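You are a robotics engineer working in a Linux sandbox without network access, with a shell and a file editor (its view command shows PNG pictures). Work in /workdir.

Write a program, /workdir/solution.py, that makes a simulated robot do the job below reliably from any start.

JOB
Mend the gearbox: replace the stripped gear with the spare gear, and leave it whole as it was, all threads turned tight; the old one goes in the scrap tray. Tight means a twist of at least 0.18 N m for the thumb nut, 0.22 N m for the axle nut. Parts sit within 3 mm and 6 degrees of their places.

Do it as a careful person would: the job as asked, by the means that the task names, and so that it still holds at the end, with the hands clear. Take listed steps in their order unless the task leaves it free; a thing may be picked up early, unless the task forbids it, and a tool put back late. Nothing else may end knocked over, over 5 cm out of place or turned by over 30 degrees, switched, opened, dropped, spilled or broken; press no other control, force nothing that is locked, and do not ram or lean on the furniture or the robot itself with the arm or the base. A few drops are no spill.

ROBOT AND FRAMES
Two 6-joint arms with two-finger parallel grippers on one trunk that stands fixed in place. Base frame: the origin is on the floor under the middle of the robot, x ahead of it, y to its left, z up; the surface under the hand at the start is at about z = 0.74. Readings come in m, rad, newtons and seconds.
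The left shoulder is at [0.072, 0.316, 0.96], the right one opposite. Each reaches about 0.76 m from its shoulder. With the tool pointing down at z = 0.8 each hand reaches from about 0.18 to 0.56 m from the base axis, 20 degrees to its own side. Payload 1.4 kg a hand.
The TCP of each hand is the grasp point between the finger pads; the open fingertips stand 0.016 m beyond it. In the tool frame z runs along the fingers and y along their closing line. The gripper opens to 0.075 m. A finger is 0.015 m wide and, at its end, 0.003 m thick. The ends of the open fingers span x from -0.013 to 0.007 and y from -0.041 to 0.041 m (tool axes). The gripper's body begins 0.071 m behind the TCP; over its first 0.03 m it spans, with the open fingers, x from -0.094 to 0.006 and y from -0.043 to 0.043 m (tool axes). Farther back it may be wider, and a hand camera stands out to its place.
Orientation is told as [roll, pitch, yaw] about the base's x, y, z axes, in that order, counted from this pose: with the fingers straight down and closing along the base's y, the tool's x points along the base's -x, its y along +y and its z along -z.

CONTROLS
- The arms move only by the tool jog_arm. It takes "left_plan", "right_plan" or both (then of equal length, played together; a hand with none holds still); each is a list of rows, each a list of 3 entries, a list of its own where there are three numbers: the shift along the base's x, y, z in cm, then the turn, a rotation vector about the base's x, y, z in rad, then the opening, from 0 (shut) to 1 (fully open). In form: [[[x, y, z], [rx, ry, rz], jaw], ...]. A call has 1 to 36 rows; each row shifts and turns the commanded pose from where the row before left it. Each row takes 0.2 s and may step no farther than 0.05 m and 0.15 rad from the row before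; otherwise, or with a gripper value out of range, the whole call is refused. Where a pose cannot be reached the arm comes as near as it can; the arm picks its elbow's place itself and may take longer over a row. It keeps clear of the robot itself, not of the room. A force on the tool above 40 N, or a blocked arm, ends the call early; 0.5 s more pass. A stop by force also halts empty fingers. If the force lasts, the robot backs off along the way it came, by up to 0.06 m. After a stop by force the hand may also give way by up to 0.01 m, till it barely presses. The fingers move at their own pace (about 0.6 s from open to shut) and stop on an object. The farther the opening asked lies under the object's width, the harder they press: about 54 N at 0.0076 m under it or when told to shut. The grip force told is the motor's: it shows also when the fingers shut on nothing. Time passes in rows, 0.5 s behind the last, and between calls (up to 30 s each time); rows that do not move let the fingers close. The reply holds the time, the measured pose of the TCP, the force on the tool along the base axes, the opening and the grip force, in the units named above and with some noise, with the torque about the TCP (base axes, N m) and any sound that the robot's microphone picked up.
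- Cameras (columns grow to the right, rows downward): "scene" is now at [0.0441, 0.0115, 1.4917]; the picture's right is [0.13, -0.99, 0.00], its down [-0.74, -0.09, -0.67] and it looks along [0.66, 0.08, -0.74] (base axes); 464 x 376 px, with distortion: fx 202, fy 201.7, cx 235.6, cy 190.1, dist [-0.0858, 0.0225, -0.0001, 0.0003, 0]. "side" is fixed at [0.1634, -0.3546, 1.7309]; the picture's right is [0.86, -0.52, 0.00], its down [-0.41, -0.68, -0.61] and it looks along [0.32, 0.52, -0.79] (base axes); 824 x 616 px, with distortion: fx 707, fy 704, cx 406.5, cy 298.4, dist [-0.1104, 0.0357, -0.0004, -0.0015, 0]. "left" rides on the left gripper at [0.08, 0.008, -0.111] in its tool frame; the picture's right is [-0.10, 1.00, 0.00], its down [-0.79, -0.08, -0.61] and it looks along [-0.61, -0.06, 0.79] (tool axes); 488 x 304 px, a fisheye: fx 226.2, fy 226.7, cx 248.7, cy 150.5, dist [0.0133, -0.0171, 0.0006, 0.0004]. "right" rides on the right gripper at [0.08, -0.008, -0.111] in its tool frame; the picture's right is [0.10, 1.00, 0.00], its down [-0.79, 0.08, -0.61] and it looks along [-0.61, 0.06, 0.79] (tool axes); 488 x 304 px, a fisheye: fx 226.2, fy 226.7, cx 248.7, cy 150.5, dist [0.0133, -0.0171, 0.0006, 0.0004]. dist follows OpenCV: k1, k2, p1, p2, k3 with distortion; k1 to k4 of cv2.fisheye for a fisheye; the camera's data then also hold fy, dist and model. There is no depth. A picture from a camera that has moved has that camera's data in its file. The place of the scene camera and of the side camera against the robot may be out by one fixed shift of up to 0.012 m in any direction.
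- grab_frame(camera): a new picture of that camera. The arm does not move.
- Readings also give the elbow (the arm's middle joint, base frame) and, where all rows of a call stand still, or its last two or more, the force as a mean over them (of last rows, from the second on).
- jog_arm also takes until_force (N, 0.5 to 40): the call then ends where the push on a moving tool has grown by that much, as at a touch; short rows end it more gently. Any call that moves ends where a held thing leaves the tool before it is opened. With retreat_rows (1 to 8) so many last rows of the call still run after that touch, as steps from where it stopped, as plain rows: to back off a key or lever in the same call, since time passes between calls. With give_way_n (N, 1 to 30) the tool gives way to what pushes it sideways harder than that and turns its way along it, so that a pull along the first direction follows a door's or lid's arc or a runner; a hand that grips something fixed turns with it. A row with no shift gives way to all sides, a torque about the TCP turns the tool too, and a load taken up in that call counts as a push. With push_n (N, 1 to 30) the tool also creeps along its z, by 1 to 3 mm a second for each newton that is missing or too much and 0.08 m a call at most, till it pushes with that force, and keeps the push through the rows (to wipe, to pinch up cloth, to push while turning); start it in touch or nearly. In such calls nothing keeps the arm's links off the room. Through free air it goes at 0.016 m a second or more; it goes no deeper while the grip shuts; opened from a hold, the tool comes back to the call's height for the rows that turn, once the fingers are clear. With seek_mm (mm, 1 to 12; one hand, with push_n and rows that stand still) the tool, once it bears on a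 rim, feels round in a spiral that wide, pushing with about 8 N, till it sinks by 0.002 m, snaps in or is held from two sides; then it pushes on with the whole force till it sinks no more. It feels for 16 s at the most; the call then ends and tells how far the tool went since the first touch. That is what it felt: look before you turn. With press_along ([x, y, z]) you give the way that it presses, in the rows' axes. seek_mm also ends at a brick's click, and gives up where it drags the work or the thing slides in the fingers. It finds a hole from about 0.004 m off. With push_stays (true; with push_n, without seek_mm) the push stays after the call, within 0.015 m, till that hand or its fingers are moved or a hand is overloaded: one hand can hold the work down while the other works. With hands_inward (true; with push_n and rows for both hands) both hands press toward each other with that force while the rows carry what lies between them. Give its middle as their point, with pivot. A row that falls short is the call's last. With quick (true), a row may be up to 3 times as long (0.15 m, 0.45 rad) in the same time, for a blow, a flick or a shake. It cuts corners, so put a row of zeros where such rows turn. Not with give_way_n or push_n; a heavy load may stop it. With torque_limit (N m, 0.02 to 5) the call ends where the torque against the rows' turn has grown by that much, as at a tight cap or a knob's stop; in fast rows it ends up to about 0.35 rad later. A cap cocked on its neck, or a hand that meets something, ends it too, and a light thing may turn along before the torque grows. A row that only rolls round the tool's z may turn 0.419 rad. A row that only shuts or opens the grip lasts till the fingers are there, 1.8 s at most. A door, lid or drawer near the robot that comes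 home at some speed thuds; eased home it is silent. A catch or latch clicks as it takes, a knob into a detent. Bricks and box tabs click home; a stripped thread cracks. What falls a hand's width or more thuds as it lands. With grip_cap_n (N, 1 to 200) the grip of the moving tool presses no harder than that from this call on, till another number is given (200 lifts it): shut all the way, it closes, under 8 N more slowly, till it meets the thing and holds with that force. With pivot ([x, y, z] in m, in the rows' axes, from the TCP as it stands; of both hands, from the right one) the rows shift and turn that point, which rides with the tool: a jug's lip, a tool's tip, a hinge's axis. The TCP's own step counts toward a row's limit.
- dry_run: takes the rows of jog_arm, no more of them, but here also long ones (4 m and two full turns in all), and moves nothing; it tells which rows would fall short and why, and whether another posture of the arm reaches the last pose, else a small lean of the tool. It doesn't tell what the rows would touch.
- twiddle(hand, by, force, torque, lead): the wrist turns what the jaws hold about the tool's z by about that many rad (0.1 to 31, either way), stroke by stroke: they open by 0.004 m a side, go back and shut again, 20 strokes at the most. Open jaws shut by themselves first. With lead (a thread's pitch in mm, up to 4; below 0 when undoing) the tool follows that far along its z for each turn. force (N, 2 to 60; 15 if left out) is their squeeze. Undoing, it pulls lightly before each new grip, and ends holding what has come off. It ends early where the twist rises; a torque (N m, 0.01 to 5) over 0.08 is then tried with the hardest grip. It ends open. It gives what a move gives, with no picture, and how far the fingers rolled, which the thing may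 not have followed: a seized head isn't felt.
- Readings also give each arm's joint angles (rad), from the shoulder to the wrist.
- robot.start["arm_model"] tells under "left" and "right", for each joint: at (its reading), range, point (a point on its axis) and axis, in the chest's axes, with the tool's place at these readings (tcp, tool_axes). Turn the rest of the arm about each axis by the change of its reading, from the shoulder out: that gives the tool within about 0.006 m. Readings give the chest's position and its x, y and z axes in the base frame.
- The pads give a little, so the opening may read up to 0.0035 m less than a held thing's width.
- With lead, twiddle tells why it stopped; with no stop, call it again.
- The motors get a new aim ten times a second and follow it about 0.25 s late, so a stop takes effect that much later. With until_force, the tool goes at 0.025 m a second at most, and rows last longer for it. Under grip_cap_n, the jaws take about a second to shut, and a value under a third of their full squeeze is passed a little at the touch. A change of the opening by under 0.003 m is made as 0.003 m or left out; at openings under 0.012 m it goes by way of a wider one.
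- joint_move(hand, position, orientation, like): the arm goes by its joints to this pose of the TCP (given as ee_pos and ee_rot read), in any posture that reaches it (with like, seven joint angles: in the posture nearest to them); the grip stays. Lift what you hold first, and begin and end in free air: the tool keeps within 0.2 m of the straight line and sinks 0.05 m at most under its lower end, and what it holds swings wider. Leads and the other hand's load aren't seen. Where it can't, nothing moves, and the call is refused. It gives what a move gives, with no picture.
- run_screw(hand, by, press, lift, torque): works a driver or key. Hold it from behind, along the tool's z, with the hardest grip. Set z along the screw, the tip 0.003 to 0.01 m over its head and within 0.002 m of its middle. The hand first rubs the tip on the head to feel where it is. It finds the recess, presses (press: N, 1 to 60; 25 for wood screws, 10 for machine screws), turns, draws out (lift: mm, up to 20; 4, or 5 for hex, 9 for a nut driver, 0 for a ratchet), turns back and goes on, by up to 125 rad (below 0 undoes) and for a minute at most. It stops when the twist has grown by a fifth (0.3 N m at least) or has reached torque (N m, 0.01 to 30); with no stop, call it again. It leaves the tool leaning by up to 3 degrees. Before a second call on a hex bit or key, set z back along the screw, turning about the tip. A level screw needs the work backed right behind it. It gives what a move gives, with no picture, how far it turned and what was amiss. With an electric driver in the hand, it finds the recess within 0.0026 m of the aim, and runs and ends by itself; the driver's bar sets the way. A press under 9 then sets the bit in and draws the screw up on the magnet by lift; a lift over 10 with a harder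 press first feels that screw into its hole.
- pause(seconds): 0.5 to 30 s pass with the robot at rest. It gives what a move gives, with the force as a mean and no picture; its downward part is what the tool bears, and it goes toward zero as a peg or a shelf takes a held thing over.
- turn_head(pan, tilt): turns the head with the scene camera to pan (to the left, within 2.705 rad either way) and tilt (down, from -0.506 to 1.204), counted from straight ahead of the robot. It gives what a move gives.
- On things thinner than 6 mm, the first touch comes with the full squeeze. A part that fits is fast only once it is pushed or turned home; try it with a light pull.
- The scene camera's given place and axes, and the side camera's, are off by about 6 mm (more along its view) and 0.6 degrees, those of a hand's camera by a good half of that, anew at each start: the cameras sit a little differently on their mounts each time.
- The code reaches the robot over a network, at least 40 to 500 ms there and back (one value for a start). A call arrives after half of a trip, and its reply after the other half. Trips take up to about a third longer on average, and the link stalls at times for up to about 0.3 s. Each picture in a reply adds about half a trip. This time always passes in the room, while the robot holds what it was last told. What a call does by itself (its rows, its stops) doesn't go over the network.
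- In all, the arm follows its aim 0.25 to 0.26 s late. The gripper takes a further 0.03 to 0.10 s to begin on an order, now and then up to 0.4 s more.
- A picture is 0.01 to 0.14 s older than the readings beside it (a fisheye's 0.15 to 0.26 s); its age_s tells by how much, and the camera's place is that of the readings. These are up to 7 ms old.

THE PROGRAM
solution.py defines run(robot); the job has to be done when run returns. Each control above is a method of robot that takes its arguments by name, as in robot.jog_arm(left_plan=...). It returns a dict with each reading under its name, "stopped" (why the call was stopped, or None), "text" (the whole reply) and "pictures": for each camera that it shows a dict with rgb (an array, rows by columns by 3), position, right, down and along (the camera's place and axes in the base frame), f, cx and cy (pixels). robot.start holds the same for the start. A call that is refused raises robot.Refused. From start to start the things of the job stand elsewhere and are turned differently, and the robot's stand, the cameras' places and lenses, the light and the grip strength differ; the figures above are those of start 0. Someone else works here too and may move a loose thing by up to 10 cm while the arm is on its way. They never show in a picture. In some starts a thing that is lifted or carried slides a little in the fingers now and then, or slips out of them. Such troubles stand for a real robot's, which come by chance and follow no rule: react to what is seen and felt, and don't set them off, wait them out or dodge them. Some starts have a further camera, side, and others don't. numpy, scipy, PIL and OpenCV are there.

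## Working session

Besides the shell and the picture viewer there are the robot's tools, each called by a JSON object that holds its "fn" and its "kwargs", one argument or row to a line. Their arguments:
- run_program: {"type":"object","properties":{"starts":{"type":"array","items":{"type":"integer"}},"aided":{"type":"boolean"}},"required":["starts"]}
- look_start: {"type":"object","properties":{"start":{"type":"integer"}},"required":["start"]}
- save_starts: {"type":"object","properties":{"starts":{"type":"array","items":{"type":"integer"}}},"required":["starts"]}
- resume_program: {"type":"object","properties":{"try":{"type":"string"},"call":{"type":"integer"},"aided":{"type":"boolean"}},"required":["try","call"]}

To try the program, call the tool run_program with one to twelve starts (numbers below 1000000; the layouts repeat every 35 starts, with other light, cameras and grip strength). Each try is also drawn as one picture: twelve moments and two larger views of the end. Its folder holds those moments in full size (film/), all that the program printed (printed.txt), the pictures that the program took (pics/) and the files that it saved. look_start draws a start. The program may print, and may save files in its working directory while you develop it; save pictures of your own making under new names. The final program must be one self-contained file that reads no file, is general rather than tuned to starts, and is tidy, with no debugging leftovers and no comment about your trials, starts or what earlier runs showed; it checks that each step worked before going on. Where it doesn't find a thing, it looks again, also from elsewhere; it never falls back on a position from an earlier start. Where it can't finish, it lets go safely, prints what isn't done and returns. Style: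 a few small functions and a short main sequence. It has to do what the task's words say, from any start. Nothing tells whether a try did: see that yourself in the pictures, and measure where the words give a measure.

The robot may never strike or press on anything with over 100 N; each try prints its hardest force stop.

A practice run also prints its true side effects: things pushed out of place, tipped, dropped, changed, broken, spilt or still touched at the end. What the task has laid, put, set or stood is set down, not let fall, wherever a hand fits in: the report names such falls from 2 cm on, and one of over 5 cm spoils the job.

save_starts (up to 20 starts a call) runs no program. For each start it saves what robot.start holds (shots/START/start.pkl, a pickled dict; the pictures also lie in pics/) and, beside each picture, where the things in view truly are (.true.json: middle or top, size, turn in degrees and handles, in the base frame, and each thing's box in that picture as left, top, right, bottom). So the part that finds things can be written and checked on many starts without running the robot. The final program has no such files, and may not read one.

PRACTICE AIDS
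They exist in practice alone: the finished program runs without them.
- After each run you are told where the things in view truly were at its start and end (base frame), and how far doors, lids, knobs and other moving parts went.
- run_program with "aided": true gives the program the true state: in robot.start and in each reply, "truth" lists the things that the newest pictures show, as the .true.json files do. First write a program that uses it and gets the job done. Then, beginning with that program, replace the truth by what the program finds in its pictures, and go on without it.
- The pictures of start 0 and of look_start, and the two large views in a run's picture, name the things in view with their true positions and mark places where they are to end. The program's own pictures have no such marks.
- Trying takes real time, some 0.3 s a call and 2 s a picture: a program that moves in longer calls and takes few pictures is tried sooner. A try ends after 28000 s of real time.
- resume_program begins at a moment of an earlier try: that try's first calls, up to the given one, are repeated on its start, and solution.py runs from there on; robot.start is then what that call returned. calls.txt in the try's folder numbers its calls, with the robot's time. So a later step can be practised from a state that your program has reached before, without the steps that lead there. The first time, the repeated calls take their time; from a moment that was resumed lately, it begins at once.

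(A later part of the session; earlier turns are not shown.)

```bash
cd /workdir; cat src/vis.py src/parts.py
```

```text
import cv2
import numpy as np
from scipy import ndimage
from scipy.spatial.transform import Rotation as Rot


# ---------------------------------------------------------------- poses

def rotation(vector):
    return cv2.Rodrigues(np.asarray(vector, float))[0]


def rotvec(R):
    return Rot.from_matrix(R).as_rotvec()


def pose(p=(0, 0, 0), R=np.eye(3)):
    T = np.eye(4)
    T[:3, :3], T[:3, 3] = R, p
    return T


def upright(p=(0, 0, 0), yaw=0.0):
    return pose(p, rotation([0, 0, yaw]))


def yaw_of(T):
    return np.arctan2(-T[0, 1], T[1, 1])


def apply(T, X):
    return X @ T[:3, :3].T + T[:3, 3]


def inv(T):
    return np.linalg.inv(T)


def norm(v):
    return np.linalg.norm(v, axis=-1)


def unit(v):
    return v / norm(v)[..., None]


def twist(d, pivot):
    """The motion that shifts pivot by d[:3] and turns about it by d[3:]."""
    R = rotation(d[3:])
    return pose(pivot + d[:3] - R @ pivot, R)


def moved(T, d):
    return pose(T[:3, 3] + d[:3], rotation(d[3:]) @ T[:3, :3])


def difference(A, B):
    """The shift and turn that lead from pose B to pose A."""
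    return np.r_[A[:3, 3] - B[:3, 3], rotvec(A[:3, :3] @ B[:3, :3].T)]


def raised(T, dz):
    return pose([0, 0, dz]) @ T


def wrapped(angle, period=2 * np.pi):
    return (angle + period / 2) % period - period / 2


def ramp(x, low, high):
    return np.clip((x - low) / (high - low), 0, 1)


# ---------------------------------------------------------------- pictures

TABLE_Z = 0.74
TABLE_RGB = np.array([105., 135., 155.])
TABLE, RED, YELLOW, BLUE, BLACK, METAL, WHITE, BROWN, BRASS, LIGHT, ANY = range(11)


def sample(image, uv):
    uv = uv.astype(np.float32)
    return cv2.remap(image, uv[..., 0], uv[..., 1], cv2.INTER_LINEAR, borderMode=cv2.BORDER_REPLICATE)


def table_colour(raw):
    px = cv2.GaussianBlur(raw, (0, 0), 2).reshape(-1, 3) + 1
    blue = np.log(px[:, 2] / px[:, 0])
    lit = px[:, 1] > 0.6 * np.percentile(px[:, 1], 75)
    top = np.percentile(blue[lit], 85)
    return np.median(px[lit & (np.abs(blue - top) < 0.08)], 0)


def likeness(rgb):
    """How well each pixel fits each material, from 0 to 1."""
    r, g, b = np.log(np.moveaxis(np.maximum(rgb, 0), -1, 0) + 6)
    light, cool = np.exp(g), b - r
    red = ramp(r - g, 0.25, 0.55) * ramp(g - b, 0.7, 0.4)
    yellow = ramp(g - b, 0.3, 0.65) * ramp(r - g, 0.75, 0.5)
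    blue = ramp(cool, 0.52, 0.75)
    table = ramp(cool, 0.12, 0.27) * ramp(cool, 0.68, 0.52) * ramp(light, 30, 60)
    plain = (1 - red) * (1 - yellow) * (1 - blue)
    black = ramp(light, 100, 65) * plain
    white = ramp(light, 40, 110) * ramp(cool, 0.3, 0.17) * plain
    brown = ramp(-cool, 0.1, 0.35) * (1 - red)
    brass = np.maximum(ramp(-cool, 0.05, 0.4) * ramp(r - g, 0.9, 0.55), 0.3 * black)
    metal, anything = 0.3 + 0.7 * plain, np.ones_like(r)
    return np.stack([table, red, yellow, blue, black, metal, white, brown, brass, 1 - black, anything], -1)


class View:
    """A picture, balanced on the table's colour, with its camera at pose T. free marks the usable pixels."""

    def __init__(self, pic):
        R = np.array([pic['right'], pic['down'], pic['along']]).T
        self.T = pose(pic['position'], Rot.from_matrix(R).as_matrix())
        self.f, self.c = np.array([pic['f'], pic.get('fy', pic['f'])]), np.array([pic['cx'], pic['cy']])
        self.fisheye = pic.get('model') == 'fisheye'
        self.k = np.asarray(pic['dist'], float)[:4 if self.fisheye else 2]
        raw = pic['rgb'].astype(np.float32)
        self.size = np.array(raw.shape[1::-1])
        self.rgb = cv2.GaussianBlur((raw * (TABLE_RGB / table_colour(raw))).astype(np.float32), (0, 0), 0.6)
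        self.dx, self.dy = (cv2.Scharr(self.rgb, cv2.CV_32F, *order) / 32 for order in ((1, 0), (0, 1)))
        self.likeness = likeness(self.rgb)
        v, u = np.indices(raw.shape[:2])
        lit = (cv2.GaussianBlur(raw.max(2), (0, 0), 2) > 8) | (np.hypot(u - self.c[0], v - self.c[1]) < 0.9 * self.f[0])
        self.free = cv2.erode(lit.astype(np.uint8), np.ones((9, 9), np.uint8))

    def bulge(self, a):
        return 1 + sum(k * np.minimum(a, 1.5) ** (2 * i + 2) for i, k in enumerate(self.k))

    def project(self, X):
        P = (X - self.T[:3, 3]) @ self.T[:3, :3]
        r = np.hypot(P[..., 0], P[..., 1]) + 1e-12
        a = np.arctan2(r, P[..., 2]) if self.fisheye else r / np.maximum(P[..., 2], 1e-3)
        return P[..., :2] * (a * self.bulge(a) / r)[..., None] * self.f + self.c

    def rays(self, uv):
        m = (uv - self.c) / self.f
        a = d = norm(m) + 1e-12
        for _ in range(6):
            a = d / self.bulge(a)
        a = a if self.fisheye else np.arctan(a)
        return np.concatenate([m * (np.sin(a) / d)[..., None], np.cos(a)[..., None]], -1) @ self.T[:3, :3].T

    def pixels(self, uv):
        ij = np.clip(np.round(uv).astype(int), 0, self.size - 1)
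        return ij[..., 1], ij[..., 0]

    def is_free(self, uv):
        return np.all((uv > 2) & (uv < self.size - 3), -1) & (self.free[self.pixels(uv)] > 0)


# ---------------------------------------------------------------- shapes

ANGLES = np.linspace(0, 2 * np.pi, 721)


def polar(radius):
    return np.c_[np.cos(ANGLES), np.sin(ANGLES)] * np.reshape(radius, (-1, 1))


def hexagon(flat):
    return flat / np.cos(wrapped(ANGLES, np.pi / 3))


def toothed(count, root, tip):
    return np.interp(np.abs(wrapped(ANGLES * count / (2 * np.pi), 1)), [0.115, 0.305], [tip, root])


def spaced(line, z, step):
    """Evenly spaced points along a level line at height z."""
    length = np.r_[0, np.cumsum(norm(np.diff(line, axis=0)))]
    even = np.linspace(0, length[-1], max(20, int(length[-1] / step)) + 1)
    return np.c_[np.interp(even, length, line[:, 0]), np.interp(even, length, line[:, 1]), np.full(len(even), z)]


class Solid:
    """An upright box (size: a pair of half widths) or tube (size: its radius, or radii by angle), given in mm.

    edges names those that show well: top, bottom, sides and the rim of the hole."""

    def __init__(self, material, size, z0, z1, edges='tbs', x=0.0, y=0.0, yaw=0.0, bore=0.0):
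        self.material, self.edges, self.T = material, edges, upright([x / 1e3, y / 1e3, 0], yaw)
        self.z, self.bore, self.size = np.array([z0, z1]) / 1e3, bore / 1e3, np.array(size) / 1e3
        self.is_box, self.is_round = self.size.size == 2, self.size.size == 1
        self.outline = self.size * [[1, 1], [-1, 1], [-1, -1], [1, -1], [1, 1]] if self.is_box else polar(self.size)
        self.radius = norm(self.outline).max()
        step = 0.002 if self.is_box or self.is_round else 0.0012
        self.rims = [spaced(self.outline, z, step) for z, key in zip(self.z, 'bt') if key in edges]
        self.rims += [spaced(polar(self.bore), self.z[1], step)] if 'h' in edges else []

    def hit(self, o, d):
        """The distance along each ray from o to this solid, both in the solid's frame."""
        d = np.where(np.abs(d) < 1e-9, 1e-9, d)
        near, far = np.sort((self.z[:, None] - o[2]) / d[:, 2], 0)
        if self.is_box:
            for i in (0, 1):
                a, b = np.sort((np.array([-1, 1])[:, None] * self.size[i] - o[i]) / d[:, i], 0)
                near, far = np.maximum(near, a), np.minimum(far, b)
        else:
            flat = d[:, 0] ** 2 + d[:, 1] ** 2
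            mid = -(d[:, :2] @ o[:2]) / flat
            off = o[:2] @ o[:2] - mid ** 2 * flat
            outer, inner = (np.sqrt(np.maximum(r ** 2 - off, 0) / flat) for r in (self.radius, self.bore))
            near, far = np.maximum(near, mid - outer), np.minimum(far, mid + outer)
            near = np.where(np.abs(near - mid) < inner, mid + inner, near)
        near = np.where((near < far) & (near > 0), near, np.inf)
        if not self.is_box and not self.is_round:
            i = np.flatnonzero(np.isfinite(near))
            t = near[i] + (far[i] - near[i]) * np.linspace(0, 1, 10)[:, None] ** 2
            x, y = o[0] + t * d[i, 0], o[1] + t * d[i, 1]
            inside = np.hypot(x, y) < np.interp(np.arctan2(-y, -x) + np.pi, ANGLES, self.size)
            near[i] = np.where(inside, t, np.inf).min(0)
        return near

    def lines(self, o):
        """Polylines along the edges that may show from o."""
        if 's' not in self.edges:
            return self.rims
        bearing = unit(self.outline - o[:2]) @ [-o[1], o[0]]
        levels = max(4, int(np.ptp(self.z) / 0.002))
        return self.rims + [np.linspace(np.r_[c, self.z[0]], np.r_[c, self.z[1]], levels)
                            for c in self.outline[[bearing.argmin(), bearing.argmax()]]]


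def placed(parts):
    return [(solid, part.T @ solid.T) for part in parts for solid in part.solids]


def cast(parts, origin, rays):
    """The distance to, and the material of, the first solid along each ray."""
    depth, material = np.full(len(rays), np.inf), np.full(len(rays), TABLE)
    for solid, T in placed(parts):
        to = apply(T, np.array([0, 0, solid.z.mean()])) - origin
        close = np.flatnonzero((rays @ to) ** 2 > to @ to - solid.radius ** 2 - np.ptp(solid.z) ** 2 / 4)
        if len(close):
            t = solid.hit((origin - T[:3, 3]) @ T[:3, :3], rays[close] @ T[:3, :3])
            material[close[t < depth[close]]] = solid.material
            depth[close] = np.minimum(depth[close], t)
    return depth, material


# ---------------------------------------------------------------- laying shapes on a picture's edges

def normals(view, X, along):
    """Normals of edge points in the picture, and how many pixels of edge each point stands for."""
    tangent = (view.project(X + 0.05 * along) - view.project(X)) * 20
    return unit(tangent[:, ::-1] * [-1, 1] + 1e-9), norm(tangent)


def visible_edges(view, parts, others):
    """The parts' edge points that show: places, normals, materials either side, weights and owners."""
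    eye = view.T[:3, 3]
    lines = [(i, apply(T, line)) for i, part in enumerate(parts) for solid, T in placed([part])
             for line in solid.lines((eye - T[:3, 3]) @ T[:3, :3])]
    X, along = np.vstack([(l[1:] + l[:-1]) / 2 for _, l in lines]), np.vstack([np.diff(l, axis=0) for _, l in lines])
    owner = np.concatenate([np.full(len(l) - 1, i) for i, l in lines])
    uv, (normal, length) = view.project(X), normals(view, X, along)
    i = np.flatnonzero(view.is_free(uv + 2 * normal) & view.is_free(uv - 2 * normal))
    i = i[cast(parts + others, eye, unit(X[i] - eye))[0] > norm(X[i] - eye) - 0.0012]
    sides = np.array([cast(parts + others, eye, view.rays(uv[i] + s * normal[i]))[1] for s in (-1.8, 1.8)])
    weight = np.minimum(length[i] / 2.5, 1) * np.where(sides[0] == sides[1], 0.4, 1)
    return X[i], normal[i], sides, weight, owner[i]


def find_edges(view, X, normal, sides, reach):
    """The best few edges in the picture across each point: their offsets in pixels, and their scores."""
    s = np.arange(-reach - 2, reach + 2.1, 0.5)
    grid = view.project(X)[:, None] + s[None, :, None] * normal[:, None]
    dx, dy = sample(view.dx, grid), sample(view.dy, grid)
    across = norm(dx * normal[:, :1, None] + dy * normal[:, 1:, None])
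    total = np.sqrt((dx ** 2 + dy ** 2).sum(2)) + 1e-3
    free = view.is_free(grid)
    fit = [view.likeness[(*view.pixels(grid), material[:, None])] * free for material in sides]
    here = across[:, 4:-4]
    score = (here >= across[:, 3:-5]) * (here > across[:, 5:-3]) * ramp(here, 2, 14) * (across / total)[:, 4:-4] ** 4
    score *= (0.05 + fit[0][:, :-8]) * (0.05 + fit[1][:, 8:]) * free[:, 4:-4]
    before, after = across[:, 2:-6], across[:, 6:-2]
    offset = s[4:-4] + np.clip(0.5 * (after - before) / np.maximum(2 * here - before - after, 1e-3), -0.5, 0.5)
    best = np.argsort(-score, 1)[:, :4]
    return np.take_along_axis(offset, best, 1), np.take_along_axis(score, best, 1)


def jacobian(view, X, normal, pivot):
    uv = view.project(X)
    G = np.stack([((view.project(X + 1e-5 * e) - uv) * normal).sum(1) for e in np.eye(3)], 1) / 1e-5
    return np.hstack([G, np.cross(X - pivot, G)])


def match(offset, score, predicted, sigma):
    """How surely each point has an edge near its predicted offset, and where that is."""
    p = score * np.exp(-0.5 * ((offset - predicted[:, None]) / sigma) ** 2)
    total = p.sum(1) + 1e-12
    return total / (total + 0.1), (p * offset).sum(1) / total


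def settle(J, edges, weight, slack, so_far, reach):
    """The step that lays the points on the edges found, trusting ever nearer ones only; and how surely each lies."""
    step = np.zeros(len(slack))
    for sigma in np.repeat(np.geomspace(reach / 2, 0.6, 6), 3):
        sure, target = match(*edges, J @ step, sigma)
        Jw = J.T * sure * weight / (sigma ** 2 + 1)
        step = np.linalg.solve(Jw @ J + np.diag(slack ** -2), Jw @ target - so_far / slack ** 2)
    return step, sure


def align(view, parts, others, pivot, slack, reach=(8, 3, 2), held=None):
    """Move the camera (about pivot) and the parts, each within its slack, till the parts' edges lie on the picture's.

    Notes in each part how much of its edges should show and what share of these was found."""
    if not parts:
        return
    slack = np.concatenate([slack] + [part.slack for part in parts]) + 1e-6
    so_far = np.zeros(len(slack))
    for part in parts:
        part.shown = part.found = 0.0
    for r in reach:
        X, normal, sides, weight, owner = visible_edges(view, parts, others)
        if len(X) < 8:
            return
        J = np.zeros((len(X), 1 + len(parts), 6))
        J[:, 0] = -jacobian(view, X, normal, pivot) * np.array([part is not held for part in parts])[owner, None]
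        J[range(len(X)), 1 + owner] = jacobian(view, X, normal, np.array([part.T[:3, 3] for part in parts])[owner])
        step, sure = settle(J.reshape(len(X), -1), find_edges(view, X, normal, sides, r), weight, slack, so_far, r)
        so_far += step
        shake = twist(step[:6], pivot)
        view.T = shake @ view.T
        for i, (part, d) in enumerate(zip(parts, step[6:].reshape(-1, 6))):
            part.T = shake @ moved(part.T, d) if part is held else moved(part.T, d)
            part.shown = weight[owner == i].sum()
            part.found = (sure * weight)[owner == i].sum() / (part.shown + 1)


def agreement(view, part, others):
    """The share of a part's edges that the picture has where the part is thought to be."""
    X, normal, sides, weight, _ = visible_edges(view, [part], others)
    if len(X) < 8:
        return 0.0
    return match(*find_edges(view, X, normal, sides, 2), np.zeros(len(X)), 1.0)[0] @ weight / (weight.sum() + 1)


def find_turn(view, part, others):
    """Turn a part about its axis to where its teeth, lobes or holes fit the picture best."""
    step = np.pi if part.is_long else 0.0015 / part.radius
    start, turns, scores = part.T, wrapped(np.arange(0, part.period - 1e-6, step), part.period), []
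    for turn in turns:
        part.T = start @ upright(yaw=turn)
        scores.append(agreement(view, part, others))
    part.T = start @ upright(yaw=turns[np.argmax(scores)]) if scores else start


# ---------------------------------------------------------------- finding things

STEP = 0.003


def square(half):
    n = int(half / STEP)
    return np.moveaxis(np.mgrid[-n:n + 1, -n:n + 1], 0, -1) * STEP


def footprint(part, yaw):
    """The part's materials as seen from above, the cells that show it, and a ring of cells around it."""
    gap = 0.003 + np.ptp(part.solids[0].z) / 2
    cells, known = square(part.radius + gap + 0.012), part.T
    part.T = upright(yaw=yaw)
    rays = unit(np.insert(cells.reshape(-1, 2), 2, -10.0, 1))
    material = cast([part], np.array([0, 0, 10.0]), rays)[1].reshape(cells.shape[:2])
    part.T, away = known, ndimage.distance_transform_edt(~ndimage.binary_fill_holes(material != TABLE)) * STEP
    return material, material != TABLE, (away > gap) & (away < gap + 0.01)


def likely_poses(view, part, centre, span, backdrop=TABLE):
    """Scores and upright poses, level with centre and within span of it, where the picture looks most like the part."""
    middle = part.solids[0].z.mean() + 0.003
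    grid = np.insert(square(span + part.radius), 2, middle, 2) + centre
    uv = view.project(grid)
    free = view.is_free(uv).astype(np.float32)
    like = view.likeness[view.pixels(uv)] * free[..., None]
    like[..., 1:ANY] *= 1 - like[..., :1]
    total = lambda image, cells: cv2.filter2D(image, -1, cells.astype(np.float32), borderType=cv2.BORDER_CONSTANT)
    yaws, scores = np.arange(16 if part.is_long else 1) * np.pi / 16, []
    for yaw in yaws:
        material, inside, ring = footprint(part, yaw)
        fit = sum(total(like[..., m], material == m) for m in np.unique(material[inside]))
        around = total(like[..., backdrop], ring) / (total(free, ring) * 0.8 + ring.sum() * 0.2)
        scores.append(fit / (total(free, inside) * 0.6 + inside.sum() * 0.4) * around ** 2)
    best, turn = np.max(scores, 0), yaws[np.argmax(scores, 0)]
    peaks = np.argwhere((best == ndimage.maximum_filter(best, 15)) & (best > 0.12))
    peaks = sorted(map(tuple, peaks), key=lambda ij: -best[ij])[:3]
    return [(best[ij], upright(grid[ij] - [0, 0, middle], turn[ij])) for ij in peaks]
from vis import *


# ---------------------------------------------------------------- the things of the job (sizes in mm)

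class Part:
    """A rigid thing. T is its pose, slack how far that may be out, period the turn after which it looks the same.

    seat is its place in the gearbox (y, z, yaw in degrees); grip is how it is held there: the height of the TCP
    over its foot, its width between the fingers, the opening to come with and the hand's yaw in degrees.
    clear is the height of the pin it goes over; mesh names the part that sets its turn, with the ratio;
    thread is a nut's pitch, its length of thread and the span of yaws, in degrees, that leave the hand room."""

    def __init__(self, name, solids, period=0, seat=(0, 0, 0), grip=(0, 0, 0, 0), clear=0, mesh=None, thread=(0, 0, 0, 0)):
        self.name, self.solids, self.period = name, solids, np.radians(period)
        self.seat = upright([0, seat[0] / 1e3, seat[1] / 1e3], np.radians(seat[2]))
        self.grip_z, self.width, self.opening = np.array(grip[:3]) / 1e3
        self.hand_yaw, self.clear = np.radians(grip[3]), clear / 1e3
        self.mesh, self.pitch, self.run, self.sweep = mesh, thread[0] / 1e3, thread[1] / 1e3, thread[2:]
        self.radius = max(solid.radius + norm(solid.T[:3, 3]) for solid in solids)
        self.is_long = period >= 180
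        self.T, self.slack, self.shown, self.found = None, np.zeros(6), 0.0, 0.0


PIN_Y, PINION_Y, STUDS_Y, BRIDGE_Y = -42.9, -83.2, (47.7, -113.0), -32.6


def frame_solids():
    """What never comes off, with the origin on the table under the axle."""
    solids = [Solid(METAL, (36.9, 93.9), 22, 28.9, 't', y=-32.5),
              Solid(BRASS, 10.8, 28.9, 48), Solid(METAL, 5.85, 48, 132.7), Solid(METAL, 3.75, 132.7, 152.4, 'ts'),
              Solid(BRASS, 9, 28.9, 31, 'tb', y=PIN_Y), Solid(METAL, 3.65, 31, 71.1, y=PIN_Y)]
    for foot, leg, screw in ((-131.8, -121, -136.7), (66.3, 56, 71.4)):
        solids += [Solid(BLACK, (34.7, 15), 0, 1.6, 't', y=foot), Solid(BLACK, (34.7, 5), 0, 22, '', y=leg)]
        solids += [Solid(METAL, 3.7, 2, 3, 't', x, screw) for x in (-21.8, 21.8)]
    for y in STUDS_Y:
        solids += [Solid(BRASS, hexagon(6.26), 28.9, 64, y=y, yaw=0.54), Solid(METAL, 2.9, 64, 84, 'ts', y=y)]
    return solids


def gear(name, material):
    return Part(name, [Solid(material, toothed(20, 22.3, 27.3), 0, 11.5, 't'),
                       Solid(material, toothed(10, 9.55, 14.6), 11.5, 28.7, 'th', bore=4.2)],
                36, (PIN_Y, 32, -90), (32, 27, 48, -54), 71, ('pinion', -12 / 20))


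def thumb_nut(name, y, sweep):
    return Part(name, [Solid(BRASS, 13.06, 4.7, 15, 'tbsh', bore=3.1), Solid(BRASS, 7, 0, 4.7, '')],
                0, (y, 74, 0), (20, 25, 41, 0), 84, thread=(1, 6.2, *sweep))


def make_parts():
    holes = [Solid(ANY, r, 10, 10.05, 't', y=y - BRIDGE_Y)
             for r, y in ((13.7, 0), (4.9, PIN_Y), (3.3, STUDS_Y[0]), (3.3, STUDS_Y[1]))]
    spokes = [Solid(YELLOW, (2.8, 44.8), 4, 20.4, 't', yaw=k * np.pi / 3) for k in range(3)]
    rounded = (np.abs(polar(1) / [65, 55]) ** 11).sum(1) ** (-1 / 11)
    parts = [
        Part('frame', frame_solids()),
        Part('pinion', [Solid(BRASS, toothed(12, 12, 16.7), 0, 11.9, 't'), Solid(METAL, 3.6, 11.9, 12.4, 't')],
             30, (PINION_Y, 32, 15)),
        gear('stripped gear', BROWN),
        gear('spare gear', WHITE),
        Part('output gear', [Solid(METAL, toothed(24, 27, 31.8), 0, 10.6, 't', yaw=np.pi / 24),
                             Solid(BLACK, 12.74, 10.6, 48),
                             Solid(BLACK, hexagon(9.36), 48, 77.1, 'tsh', yaw=np.pi / 2, bore=6.5)],
             60, (0, 48, 0), (44, 24.5, 45, 90), 152.4, ('spare gear', -10 / 24)),
        Part('bridge', [Solid(RED, (20.9, 94.2), 0.7, 10)] + holes, 360, (BRIDGE_Y, 64, 0), (17, 41, 62, -90), 152.4),
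        thumb_nut('near thumb nut', STUDS_Y[1], (-100, 100)),
        thumb_nut('far thumb nut', STUDS_Y[0], (35, 115)),
        Part('wheel', [Solid(YELLOW, 48.9, 0, 24.4, 'th', bore=44.8), Solid(BLACK, 59.85, 6, 20.5, bore=48.9),
                       Solid(YELLOW, 18.8, 0, 36.5, 'ts'), Solid(ANY, hexagon(9.92), 36.5, 36.55, 't', yaw=np.pi / 2)]
             + spokes, 60, (0, 96, 0), (41, 37, 56, 90), 152.4, ('output gear', 1)),
        Part('spacer', [Solid(METAL, 14.78, 0, 9, 'tbsh', bore=4.76)], 0, (0, 133.3, 0), (18, 29, 50, 90), 152.4),
        Part('axle nut', [Solid(BLUE, 18 + 1.7 * np.cos(5 * ANGLES), 5.7, 18.7, 'tb'), Solid(BLUE, 10, 0, 5.7, ''),
                          Solid(BRASS, 5.8, 0, 18.75, 'th', bore=4.2)],
             72, (0, 142, -18), (19, 36, 58, 0), 152.4, thread=(1.25, 7.7, -115, 115)),
        Part('tray', [Solid(RED, rounded, 0, 28)], 180)]
    return {part.name: part for part in parts}
```

```bash
cd /workdir; cat src/arm.py src/bench.py
```

```text
from parts import *


# ---------------------------------------------------------------- the arms

DOWN = np.diag([-1., 1., -1.])
JOINTS = [0, 1, 3, 4, 5, 6]
LAG = np.array([[9.5, 28, 11, 19, 16, 12], [9.5, 36, 17, 19, 16.5, 13]]) / 1e3  # by friction, going up and down
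MOUNTS = {'left': pose([.0805, .0078, -.1105], rotation([-.4966, -.5473, 1.6017])),
          'right': pose([.0806, -.0080, -.1115], rotation([-.5335, -.4835, 1.4155]))}
FINGER = np.array([[7.5, 2.26, 13.3], [7.5, 6.93, -13.2], [7.5, 23.1, -52.2],  # the front face's outer edge
                   [-45.6, 0, -45], [-7.25, 0, 16], [7.5, 0, 13.3]]) / 1e3
OPEN = 0.075


class Failed(Exception):
    """A step that could not be done."""


def hand_pose(p, yaw, lean=0.0):
    """The tool at p, turned by yaw, its fingers leaning away from the camera by lean."""
    return pose(p, rotation([0, 0, yaw]) @ rotation([0, -lean, 0]) @ DOWN)


def lean_of(T):
    return np.arctan2(-T[2, 0], -T[2, 2])


def on_finger(points, sign, opening):
    return (points + [0, opening / 2, 0]) * [1, sign, 1]


def hand_points(opening):
    """Points on the underside of the fingers, the gripper's body and its camera, in the tool's frame."""
    levels = np.array([[-9, 3, 16], [-26, 7, -13], [-50, 23, -52], [-62, 23, -71]]) / 1e3
    levels = np.vstack([np.linspace(a, b, 5) for a, b in zip(levels, levels[1:])])
    finger = np.array([[x, y, z] for back, outer, z in levels for x in np.linspace(back, .0075, 7) for y in (0, outer)])
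    grid = lambda x, y, z: np.stack(np.meshgrid(x, y, z), -1).reshape(-1, 3) / 1e3
    return np.vstack([on_finger(finger, 1, opening), on_finger(finger, -1, opening),
                      grid(np.linspace(-94, 7, 11), np.linspace(-46, 46, 10), [-71]),
                      grid(np.linspace(15, 98, 9), [-22, -11, 0, 11, 22], [-100])])


class Chain:
    """Kinematics of one arm."""

    def __init__(self, start, side):
        m, chest = start['arm_model'][side], np.array(start['chest position'])
        self.zero, self.limits = np.array(m['at'])[JOINTS], np.array(m['range'])[JOINTS]
        self.points, self.axes = np.array(m['point'])[JOINTS] + chest, unit(np.array(m['axis'])[JOINTS])
        self.tool = pose(m['tcp'] + chest, Rot.from_matrix(np.array(m['tool_axes']).T).as_matrix())

    def forward(self, q, point=np.zeros(3)):
        """The tool's pose, and the Jacobian of a point in the tool."""
        T, points, axes = np.eye(4), [], []
        for on_axis, axis, angle in zip(self.points, self.axes, q - self.zero):
            points.append(apply(T, on_axis))
            axes.append(T[:3, :3] @ axis)
            R = rotation(axis * angle)
            T = T @ pose(on_axis - R @ on_axis, R)
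        T, axes = T @ self.tool, np.array(axes)
        return T, np.vstack([np.cross(axes, apply(T, point) - points).T, axes.T])

    def inverse(self, T, q, point=np.zeros(3), margin=0.03):
        """Joint angles near q that put a point in the tool where T has it, with the tool turned as nearly so as can be."""
        weight = np.array([1, 1, 1, .03, .03, .03])
        low, high = self.limits[:, 0] + margin, self.limits[:, 1] - margin
        low[2] = 0.3 + margin
        q = np.clip(q, low, high)
        for _ in range(40):
            here, J = self.forward(q, point)
            error, J = difference(T @ pose(point), here @ pose(point)) * weight, J * weight[:, None]
            step = np.linalg.solve(J.T @ J + 1e-6 * np.eye(6), J.T @ error)
            J[:, ((q <= low) & (step < 0)) | ((q >= high) & (step > 0))] = 0
            step = np.linalg.solve(J.T @ J + 1e-6 * np.eye(6), J.T @ error)
            if np.abs(step).max() < 1e-5:
                break
            q = np.clip(q + step * min(1, 0.3 / np.abs(step).max()), low, high)
        return q

    def bearing(self, p):
        x, y = p[:2] - self.points[0, :2]
        return np.arctan2(y, x)


class Arm:
    """One arm. Its poses are true ones: the readings, corrected by what its camera last showed."""

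    def __init__(self, robot, side):
        self.robot, self.side, self.chain = robot, side, Chain(robot.start, side)
        self.mount, self.error = MOUNTS[side], np.zeros(6)
        self.opening, self.rows, self.point = OPEN, [], np.zeros(3)
        self.read(robot.start)
        self.aim = self.reading

    def read(self, reply):
        get = lambda name: np.array(reply[f'{self.side}_{name}'])
        self.stopped = reply['stopped'] or ('out of reach' if 'out of reach' in reply['text'] else None)
        self.width, self.force, self.torque = float(get('width')), get('wrist_force'), get('torque')
        read = pose(get('ee_pos'), Rot.from_euler('xyz', get('ee_rot')).as_matrix() @ DOWN)
        q = get('joint angles')[JOINTS]
        T, J = self.chain.forward(q)
        JW = J.T * [100, 100, 100, 1, 1, 1]
        self.q = q + np.linalg.solve(JW @ J + np.eye(6), JW @ difference(read, T))
        self.reading = pose(read[:3, 3], self.chain.forward(self.q)[0][:3, :3])

    def heading(self, T):
        return np.kron(np.eye(2), rotation([0, 0, self.chain.bearing(T[:3, 3])]))

    @property
    def tool(self):
        return moved(self.reading, self.heading(self.reading) @ self.error)

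    def correct(self, tool):
        self.error = self.heading(tool).T @ difference(tool, self.reading)

    def as_read(self, T):
        return moved(T, -self.heading(T) @ self.error)

    def shortfall(self, T, margin=0.1):
        """By what angle the tool would miss T, with a margin kept in every joint."""
        T, bearing = self.as_read(T), self.chain.bearing(T[:3, 3])
        guess = np.array([-bearing, 0.7, 1.4, 1.0, 1.57, wrapped(yaw_of(T) - bearing)])
        return norm(difference(T, self.chain.forward(self.chain.inverse(T, guess, margin=margin))[0]))

    def picture(self):
        return View(self.robot.grab_frame(camera=self.side)['pictures'][self.side])

    def view(self):
        """A picture from the hand, with the gripper itself marked as not free."""
        view, tool = self.picture(), self.tool
        view.T = tool @ self.mount
        root = np.array([[7.5, 24, -52], [7.5, 25, -66], [-70, 24, -70], [-70, 0, -70], [7.5, 0, -66]]) / 1e3
        tip = FINGER[[0, 1, 4, 5]] + [0, 0, 0.001]
        patches = [on_finger(patch, sign, self.width) for sign in (-1, 1)
                   for patch in (np.vstack([tip, [-.026, 0, -.013]]), np.vstack([FINGER[1:5], root]))]
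        patches.append(np.array([[x, y * (0.045 + 0.3 * self.width), z] for y in np.linspace(-1, 1, 7)
                                 for x, z in ((0.008, -0.058), (0.008, -0.13))]))
        for patch in patches:
            hull = cv2.convexHull(np.round(view.project(apply(tool, patch))).astype(np.int32))
            cv2.fillPoly(view.free, [hull], 0)
            cv2.polylines(view.free, [hull], True, 0, 3)
        return view

    def calibrate(self):
        """Find how the camera sits on the hand, from the outlines of the open fingers; how well they showed."""
        view, so_far = self.picture(), np.zeros(6)
        spans = [(0, 1, .1, .9, 14), (1, 2, .1, .9, 20), (3, 4, .25, .85, 20), (5, 0, .2, .8, 4)]
        points = np.vstack([FINGER[a] + np.linspace(t0, t1, n)[:, None] * (FINGER[b] - FINGER[a])
                            for a, b, t0, t1, n in spans])
        along = np.vstack([np.tile(unit(FINGER[b] - FINGER[a]) / 500, (n, 1)) for a, b, _, _, n in spans])
        X = np.vstack([on_finger(points, sign, OPEN) for sign in (1, -1)])
        along = np.vstack([along * [sign, 1, sign] for sign in (1, -1)])
        view.T, sides = MOUNTS[self.side], np.tile([[LIGHT], [BLACK]], len(X))
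        for reach in (10, 4, 2):
            normal = normals(view, X, along)[0]
            step, sure = settle(-jacobian(view, X, normal, view.T[:3, 3]), find_edges(view, X, normal, sides, reach),
                                2.0, np.repeat([0.0025, 0.005], 3), so_far, reach)
            so_far += step
            view.T = moved(view.T, step)
        self.mount = view.T
        return min(half.mean() for half in np.split(sure, 2))

    def resync(self):
        """Put the command where the arm is."""
        self.aim = self.reading
        angles = Rot.from_matrix(self.aim[:3, :3] @ DOWN).as_euler('xyz')
        self.read(self.robot.joint_move(hand=self.side, position=self.aim[:3, 3].tolist(), orientation=angles.tolist()))

    def queue(self, aims):
        """Add rows that run through these commanded poses."""
        for T in aims:
            d = difference(T, self.aim)
            n = int(max(norm(d[:3]) / 0.045, norm(d[3:]) / 0.145)) + 1
            shift, turn = np.round([d[:3] * 100 / n, d[3:] / n], 7).tolist()
            self.rows += [[shift, turn, float(self.opening / OPEN)]] * n
            self.aim = T

    def play(self, aims=(), **options):
        """Run the queued rows, then these commanded poses; True unless the call was stopped."""
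        self.queue(aims)
        rows, self.rows = self.rows, []
        for i in range(0, len(rows), 36):
            self.read(self.robot.jog_arm(**{self.side + '_plan': rows[i:i + 36]}, **options))
            if self.stopped:
                return False
        return True

    def leading(self, path):
        """Commands for a path of joint angles, each joint led by as much as its friction makes it lag."""
        path = np.array([self.q] + list(path))
        ahead = path[np.minimum(np.arange(1, len(path)) + 1, len(path) - 1)] - path[:-1]
        way, aims = np.zeros(6), []
        for q, step in zip(path[1:], ahead):
            way = np.where(np.abs(step) > 1e-5, np.sign(step), way) * (np.ptp(path, axis=0) > 0.002)
            lead = q + way * np.where(way > 0, *LAG)
            aims.append(self.chain.forward(np.clip(lead, *(self.chain.limits.T + [[0.003], [-0.003]])))[0])
        return aims

    def follow(self, path, rest=2, **options):
        aims = self.leading(path)
        return self.play(aims + aims[-1:] * rest, **options)

    def joints(self, poses):
        path = [self.q]
        for T in poses:
            path.append(self.chain.inverse(self.as_read(T), path[-1], self.point))
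        return path[1:]

    def eased(self, poses, speed):
        """A pose for each row on the way through these, gently starting and ending."""
        poses = [self.tool] + list(poses)
        steps = [difference(b, a) for a, b in zip(poses, poses[1:])]
        time = np.cumsum([0] + [max(norm(d[:3]) / speed, norm(d[3:]) / 0.13) + 1e-6 for d in steps])
        s = np.linspace(0, 1, int(1.5 * time[-1]) + 3)[1:]
        index = np.interp(s * s * (3 - 2 * s) * time[-1], time, range(len(time))) * (1 - 1e-9)
        return [moved(poses[int(k)], steps[int(k)] * (k % 1)) for k in index]

    def go(self, *poses, speed=0.03, **options):
        return self.follow(self.joints(self.eased(poses, speed)), **options)

    def nudge(self, shift):
        """A small level shift of the working point by the wrist alone, whose joints move finest."""
        step = np.zeros(6)
        step[3:5] = np.linalg.solve(self.chain.forward(self.q, self.point)[1][:2, 3:5], shift[:2])
        self.follow([self.q + step * s for s in (0.5, 1)])

    def grip(self, opening, **options):
        self.opening = opening
        self.play([self.aim] * 2, **options)
from arm import *


# ---------------------------------------------------------------- the bench: what stands where, and getting about

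ON_SEAT = np.array([0, 0, 0, 0, 0, 0.1])
ON_TABLE = np.array([0.005, 0.005, 0, 0, 0, 0.1])
ON_PIN = np.array([0.0007, 0.0007, 0.003, 0.02, 0.02, 0.03])
IN_HAND = np.array([0.002, 0.002, 0.002, 0.03, 0.03, 0.05])
TRACKED, LOST = np.repeat([0.003, 0.015], 3), np.repeat([0.01, 0.06], 3)
NEAR, WIDE = (8, 3, 2), (22, 10, 4, 2)
PAD = np.array([0, 0, 0.008])
CELL, MAP_CORNER, MAP_SIZE = 0.002, np.array([0.0, -0.7]), (500, 750)
SEEN = 0.4


class Slipped(Failed):
    """The part is not in the fingers."""


def grasp_pose(part, p, yaw, lean=0.0):
    return hand_pose(p + [0, 0, part.grip_z - PAD[2]], yaw, lean) @ pose(-PAD)


def underside(part):
    return np.vstack([apply(solid.T, spaced(solid.outline * scale, solid.z[0], 0.008))
                      for solid in part.solids[:2] for scale in (1, 0.7, 0.4, 0.1)])


def height_map(parts, margin):
    """How high things reach within margin of each cell of the table."""
    heights = np.full(MAP_SIZE, TABLE_Z, np.float32)
    for solid, T in sorted(placed(parts), key=lambda item: item[0].z[1] + item[1][2, 3]):
        top = apply(T, np.insert(solid.outline, 2, solid.z[1], 1))
        cv2.fillPoly(heights, [np.round((top[:, 1::-1] - MAP_CORNER[::-1]) / CELL).astype(np.int32)], top[:, 2].max())
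    return cv2.dilate(heights, cv2.getStructuringElement(cv2.MORPH_ELLIPSE, (2 * int(margin / CELL) + 1,) * 2))


def heights_under(heights, X):
    i, j = np.clip(np.round((X[:, :2] - MAP_CORNER) / CELL).astype(int), 0, np.array(MAP_SIZE) - 1).T
    return heights[i, j]


def clears(heights, X, gap):
    """Whether the points stay gap above all that stands on the table."""
    under = heights_under(heights, X)
    return np.all((under < TABLE_Z + 0.001) | (X[:, 2] > under + gap))


class Bench:
    """What is known of the things on the table, and the arms' ways of looking and moving among them."""

    def __init__(self, robot):
        self.robot, self.parts = robot, make_parts()
        self.left, self.right = Arm(robot, 'left'), Arm(robot, 'right')
        self.frame, self.mounted = self.parts['frame'], []
        self.held = self.in_hand = None

    def standing(self, *without):
        return [part for part in self.parts.values() if part.T is not None and part not in (self.held, *without)]

    def seat(self, part):
        return self.frame.T @ part.seat

    def hand_yaw(self, part):
        """The left hand's yaw for gripping the part on its seat."""
        bearing = self.left.chain.bearing(self.seat(part)[:3, 3])
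        return bearing + np.clip(wrapped(yaw_of(self.frame.T) + part.hand_yaw - bearing), -1.85, 1.75)

    def fit(self, view, arm, part=None, slack=TRACKED, reach=NEAR):
        """Correct the arm's pose, the held part's and that of one more part from a picture of that arm's."""
        fitted = list(self.mounted) if arm is self.left else []
        for p in fitted:
            p.slack = ON_SEAT * (0 < p.period < np.pi)
        if part not in (None, self.held, *fitted):
            part.slack = ON_TABLE
            fitted.append(part)
        if self.held:
            self.held.T, self.held.slack = arm.tool @ self.in_hand, IN_HAND
            fitted.append(self.held)
        view.T = arm.tool @ arm.mount
        align(view, fitted, self.standing(*fitted), arm.tool[:3, 3], slack, reach, self.held)
        arm.correct(view.T @ inv(arm.mount))
        if self.held:
            self.in_hand = inv(arm.tool) @ self.held.T

    def gearbox_found(self):
        shown = sum(part.shown for part in self.mounted)
        return sum(part.found * part.shown for part in self.mounted) / shown if shown > 60 else None

    def look(self, arm, part=None):
        """Take a picture and fit what is known to it, more widely if the gearbox is not where it was thought."""
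        view, error, known = arm.view(), arm.error, {p: p.T for p in self.standing()}
        for slack, reach in ((TRACKED, NEAR), (LOST, WIDE)) if arm is self.left else ((LOST, NEAR),):
            self.fit(view, arm, part, slack, reach)
            if arm is self.right or (self.gearbox_found() or 1) > SEEN:
                break
            arm.error = error
            for p, T in known.items():
                p.T = T
        return view

    def check_grip(self, arm):
        if self.held and arm.width < self.held.width - 0.008:
            part, self.held, arm.point = self.held, None, np.zeros(3)
            part.T = None
            raise Slipped(f'the {part.name} left the fingers')

    def move(self, arm, *poses, **options):
        """Go through poses in free air; fail if something is in the way or the held part is gone."""
        stopped = None if arm.go(*poses, **options) else arm.stopped
        if stopped:
            arm.resync()
        self.check_grip(arm)
        if stopped:
            raise Failed(f'the {arm.side} arm was stopped: {stopped}')

    def travel(self, arm, goal):
        """Go to a pose over all that is in the way, and no higher than that needs."""
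        heights, points = height_map(self.standing(), 0.012), hand_points(max(arm.width, arm.opening))
        if self.held:
            points = np.vstack([points, apply(self.in_hand, underside(self.held))])
        a, b = (np.r_[T[:3, 3], yaw_of(T), lean_of(T)] for T in (arm.tool, goal))
        for end in (a, b):
            end[3] = arm.chain.bearing(end) + wrapped(end[3] - arm.chain.bearing(end))
        way = np.linspace(a, b, 2 + int(max(norm(b[:2] - a[:2]) / 0.01, norm(b[3:] - a[3:]) / 0.08)))
        X = [apply(hand_pose(w[:3], *w[3:]), points) for w in way]
        need = np.maximum(way[:, 2] + 0.015 + [(heights_under(heights, x) - x[:, 2]).max() for x in X], min(a[2], b[2]))
        need[0], need[-1] = max(need[0], a[2]), max(need[-1], b[2])
        need = ndimage.maximum_filter1d(need, 3)
        way[:, 2] = np.minimum(np.maximum.accumulate(need), np.maximum.accumulate(need[::-1])[::-1])
        self.move(arm, *[hand_pose(w[:3], *w[3:]) for w in way], goal)
        arm.resync()
        self.check_grip(arm)

    def rest(self, arm):
        self.travel(arm, hand_pose([0.3, arm.chain.points[0, 1], 0.95], 0))

    def trim(self, arm, goal, tolerance, in_height=0.002):
        """Nudge the working point level with the table till it is over where goal has it."""
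        for _ in range(2):
            off = apply(goal, arm.point) - apply(arm.tool, arm.point)
            if abs(off[2]) > in_height or norm(off[:2]) > 0.004:
                self.move(arm, goal, speed=0.006)
            elif norm(off[:2]) > tolerance:
                arm.nudge(off)

    def hold(self, arm, part):
        """Note that the shut fingers have the part, which they have centred."""
        if abs(arm.width - part.width) > 0.005:
            arm.grip(part.opening)
            raise Slipped(f'the fingers missed the {part.name}')
        self.mounted = [p for p in self.mounted if p is not part]
        self.held, self.in_hand = part, inv(arm.tool) @ part.T
        self.in_hand[1, 3] -= apply(self.in_hand, np.array([0, 0, part.grip_z - PAD[2]]))[1]
        arm.point = self.in_hand[:3, 3].copy()

    def let_go(self, arm, part):
        """Open the fingers with no strain left in the arm, and draw them up."""
        arm.resync()
        arm.grip(part.opening)
        self.held, arm.point = None, np.zeros(3)
        self.move(arm, raised(arm.tool, 0.028), speed=0.01)
```

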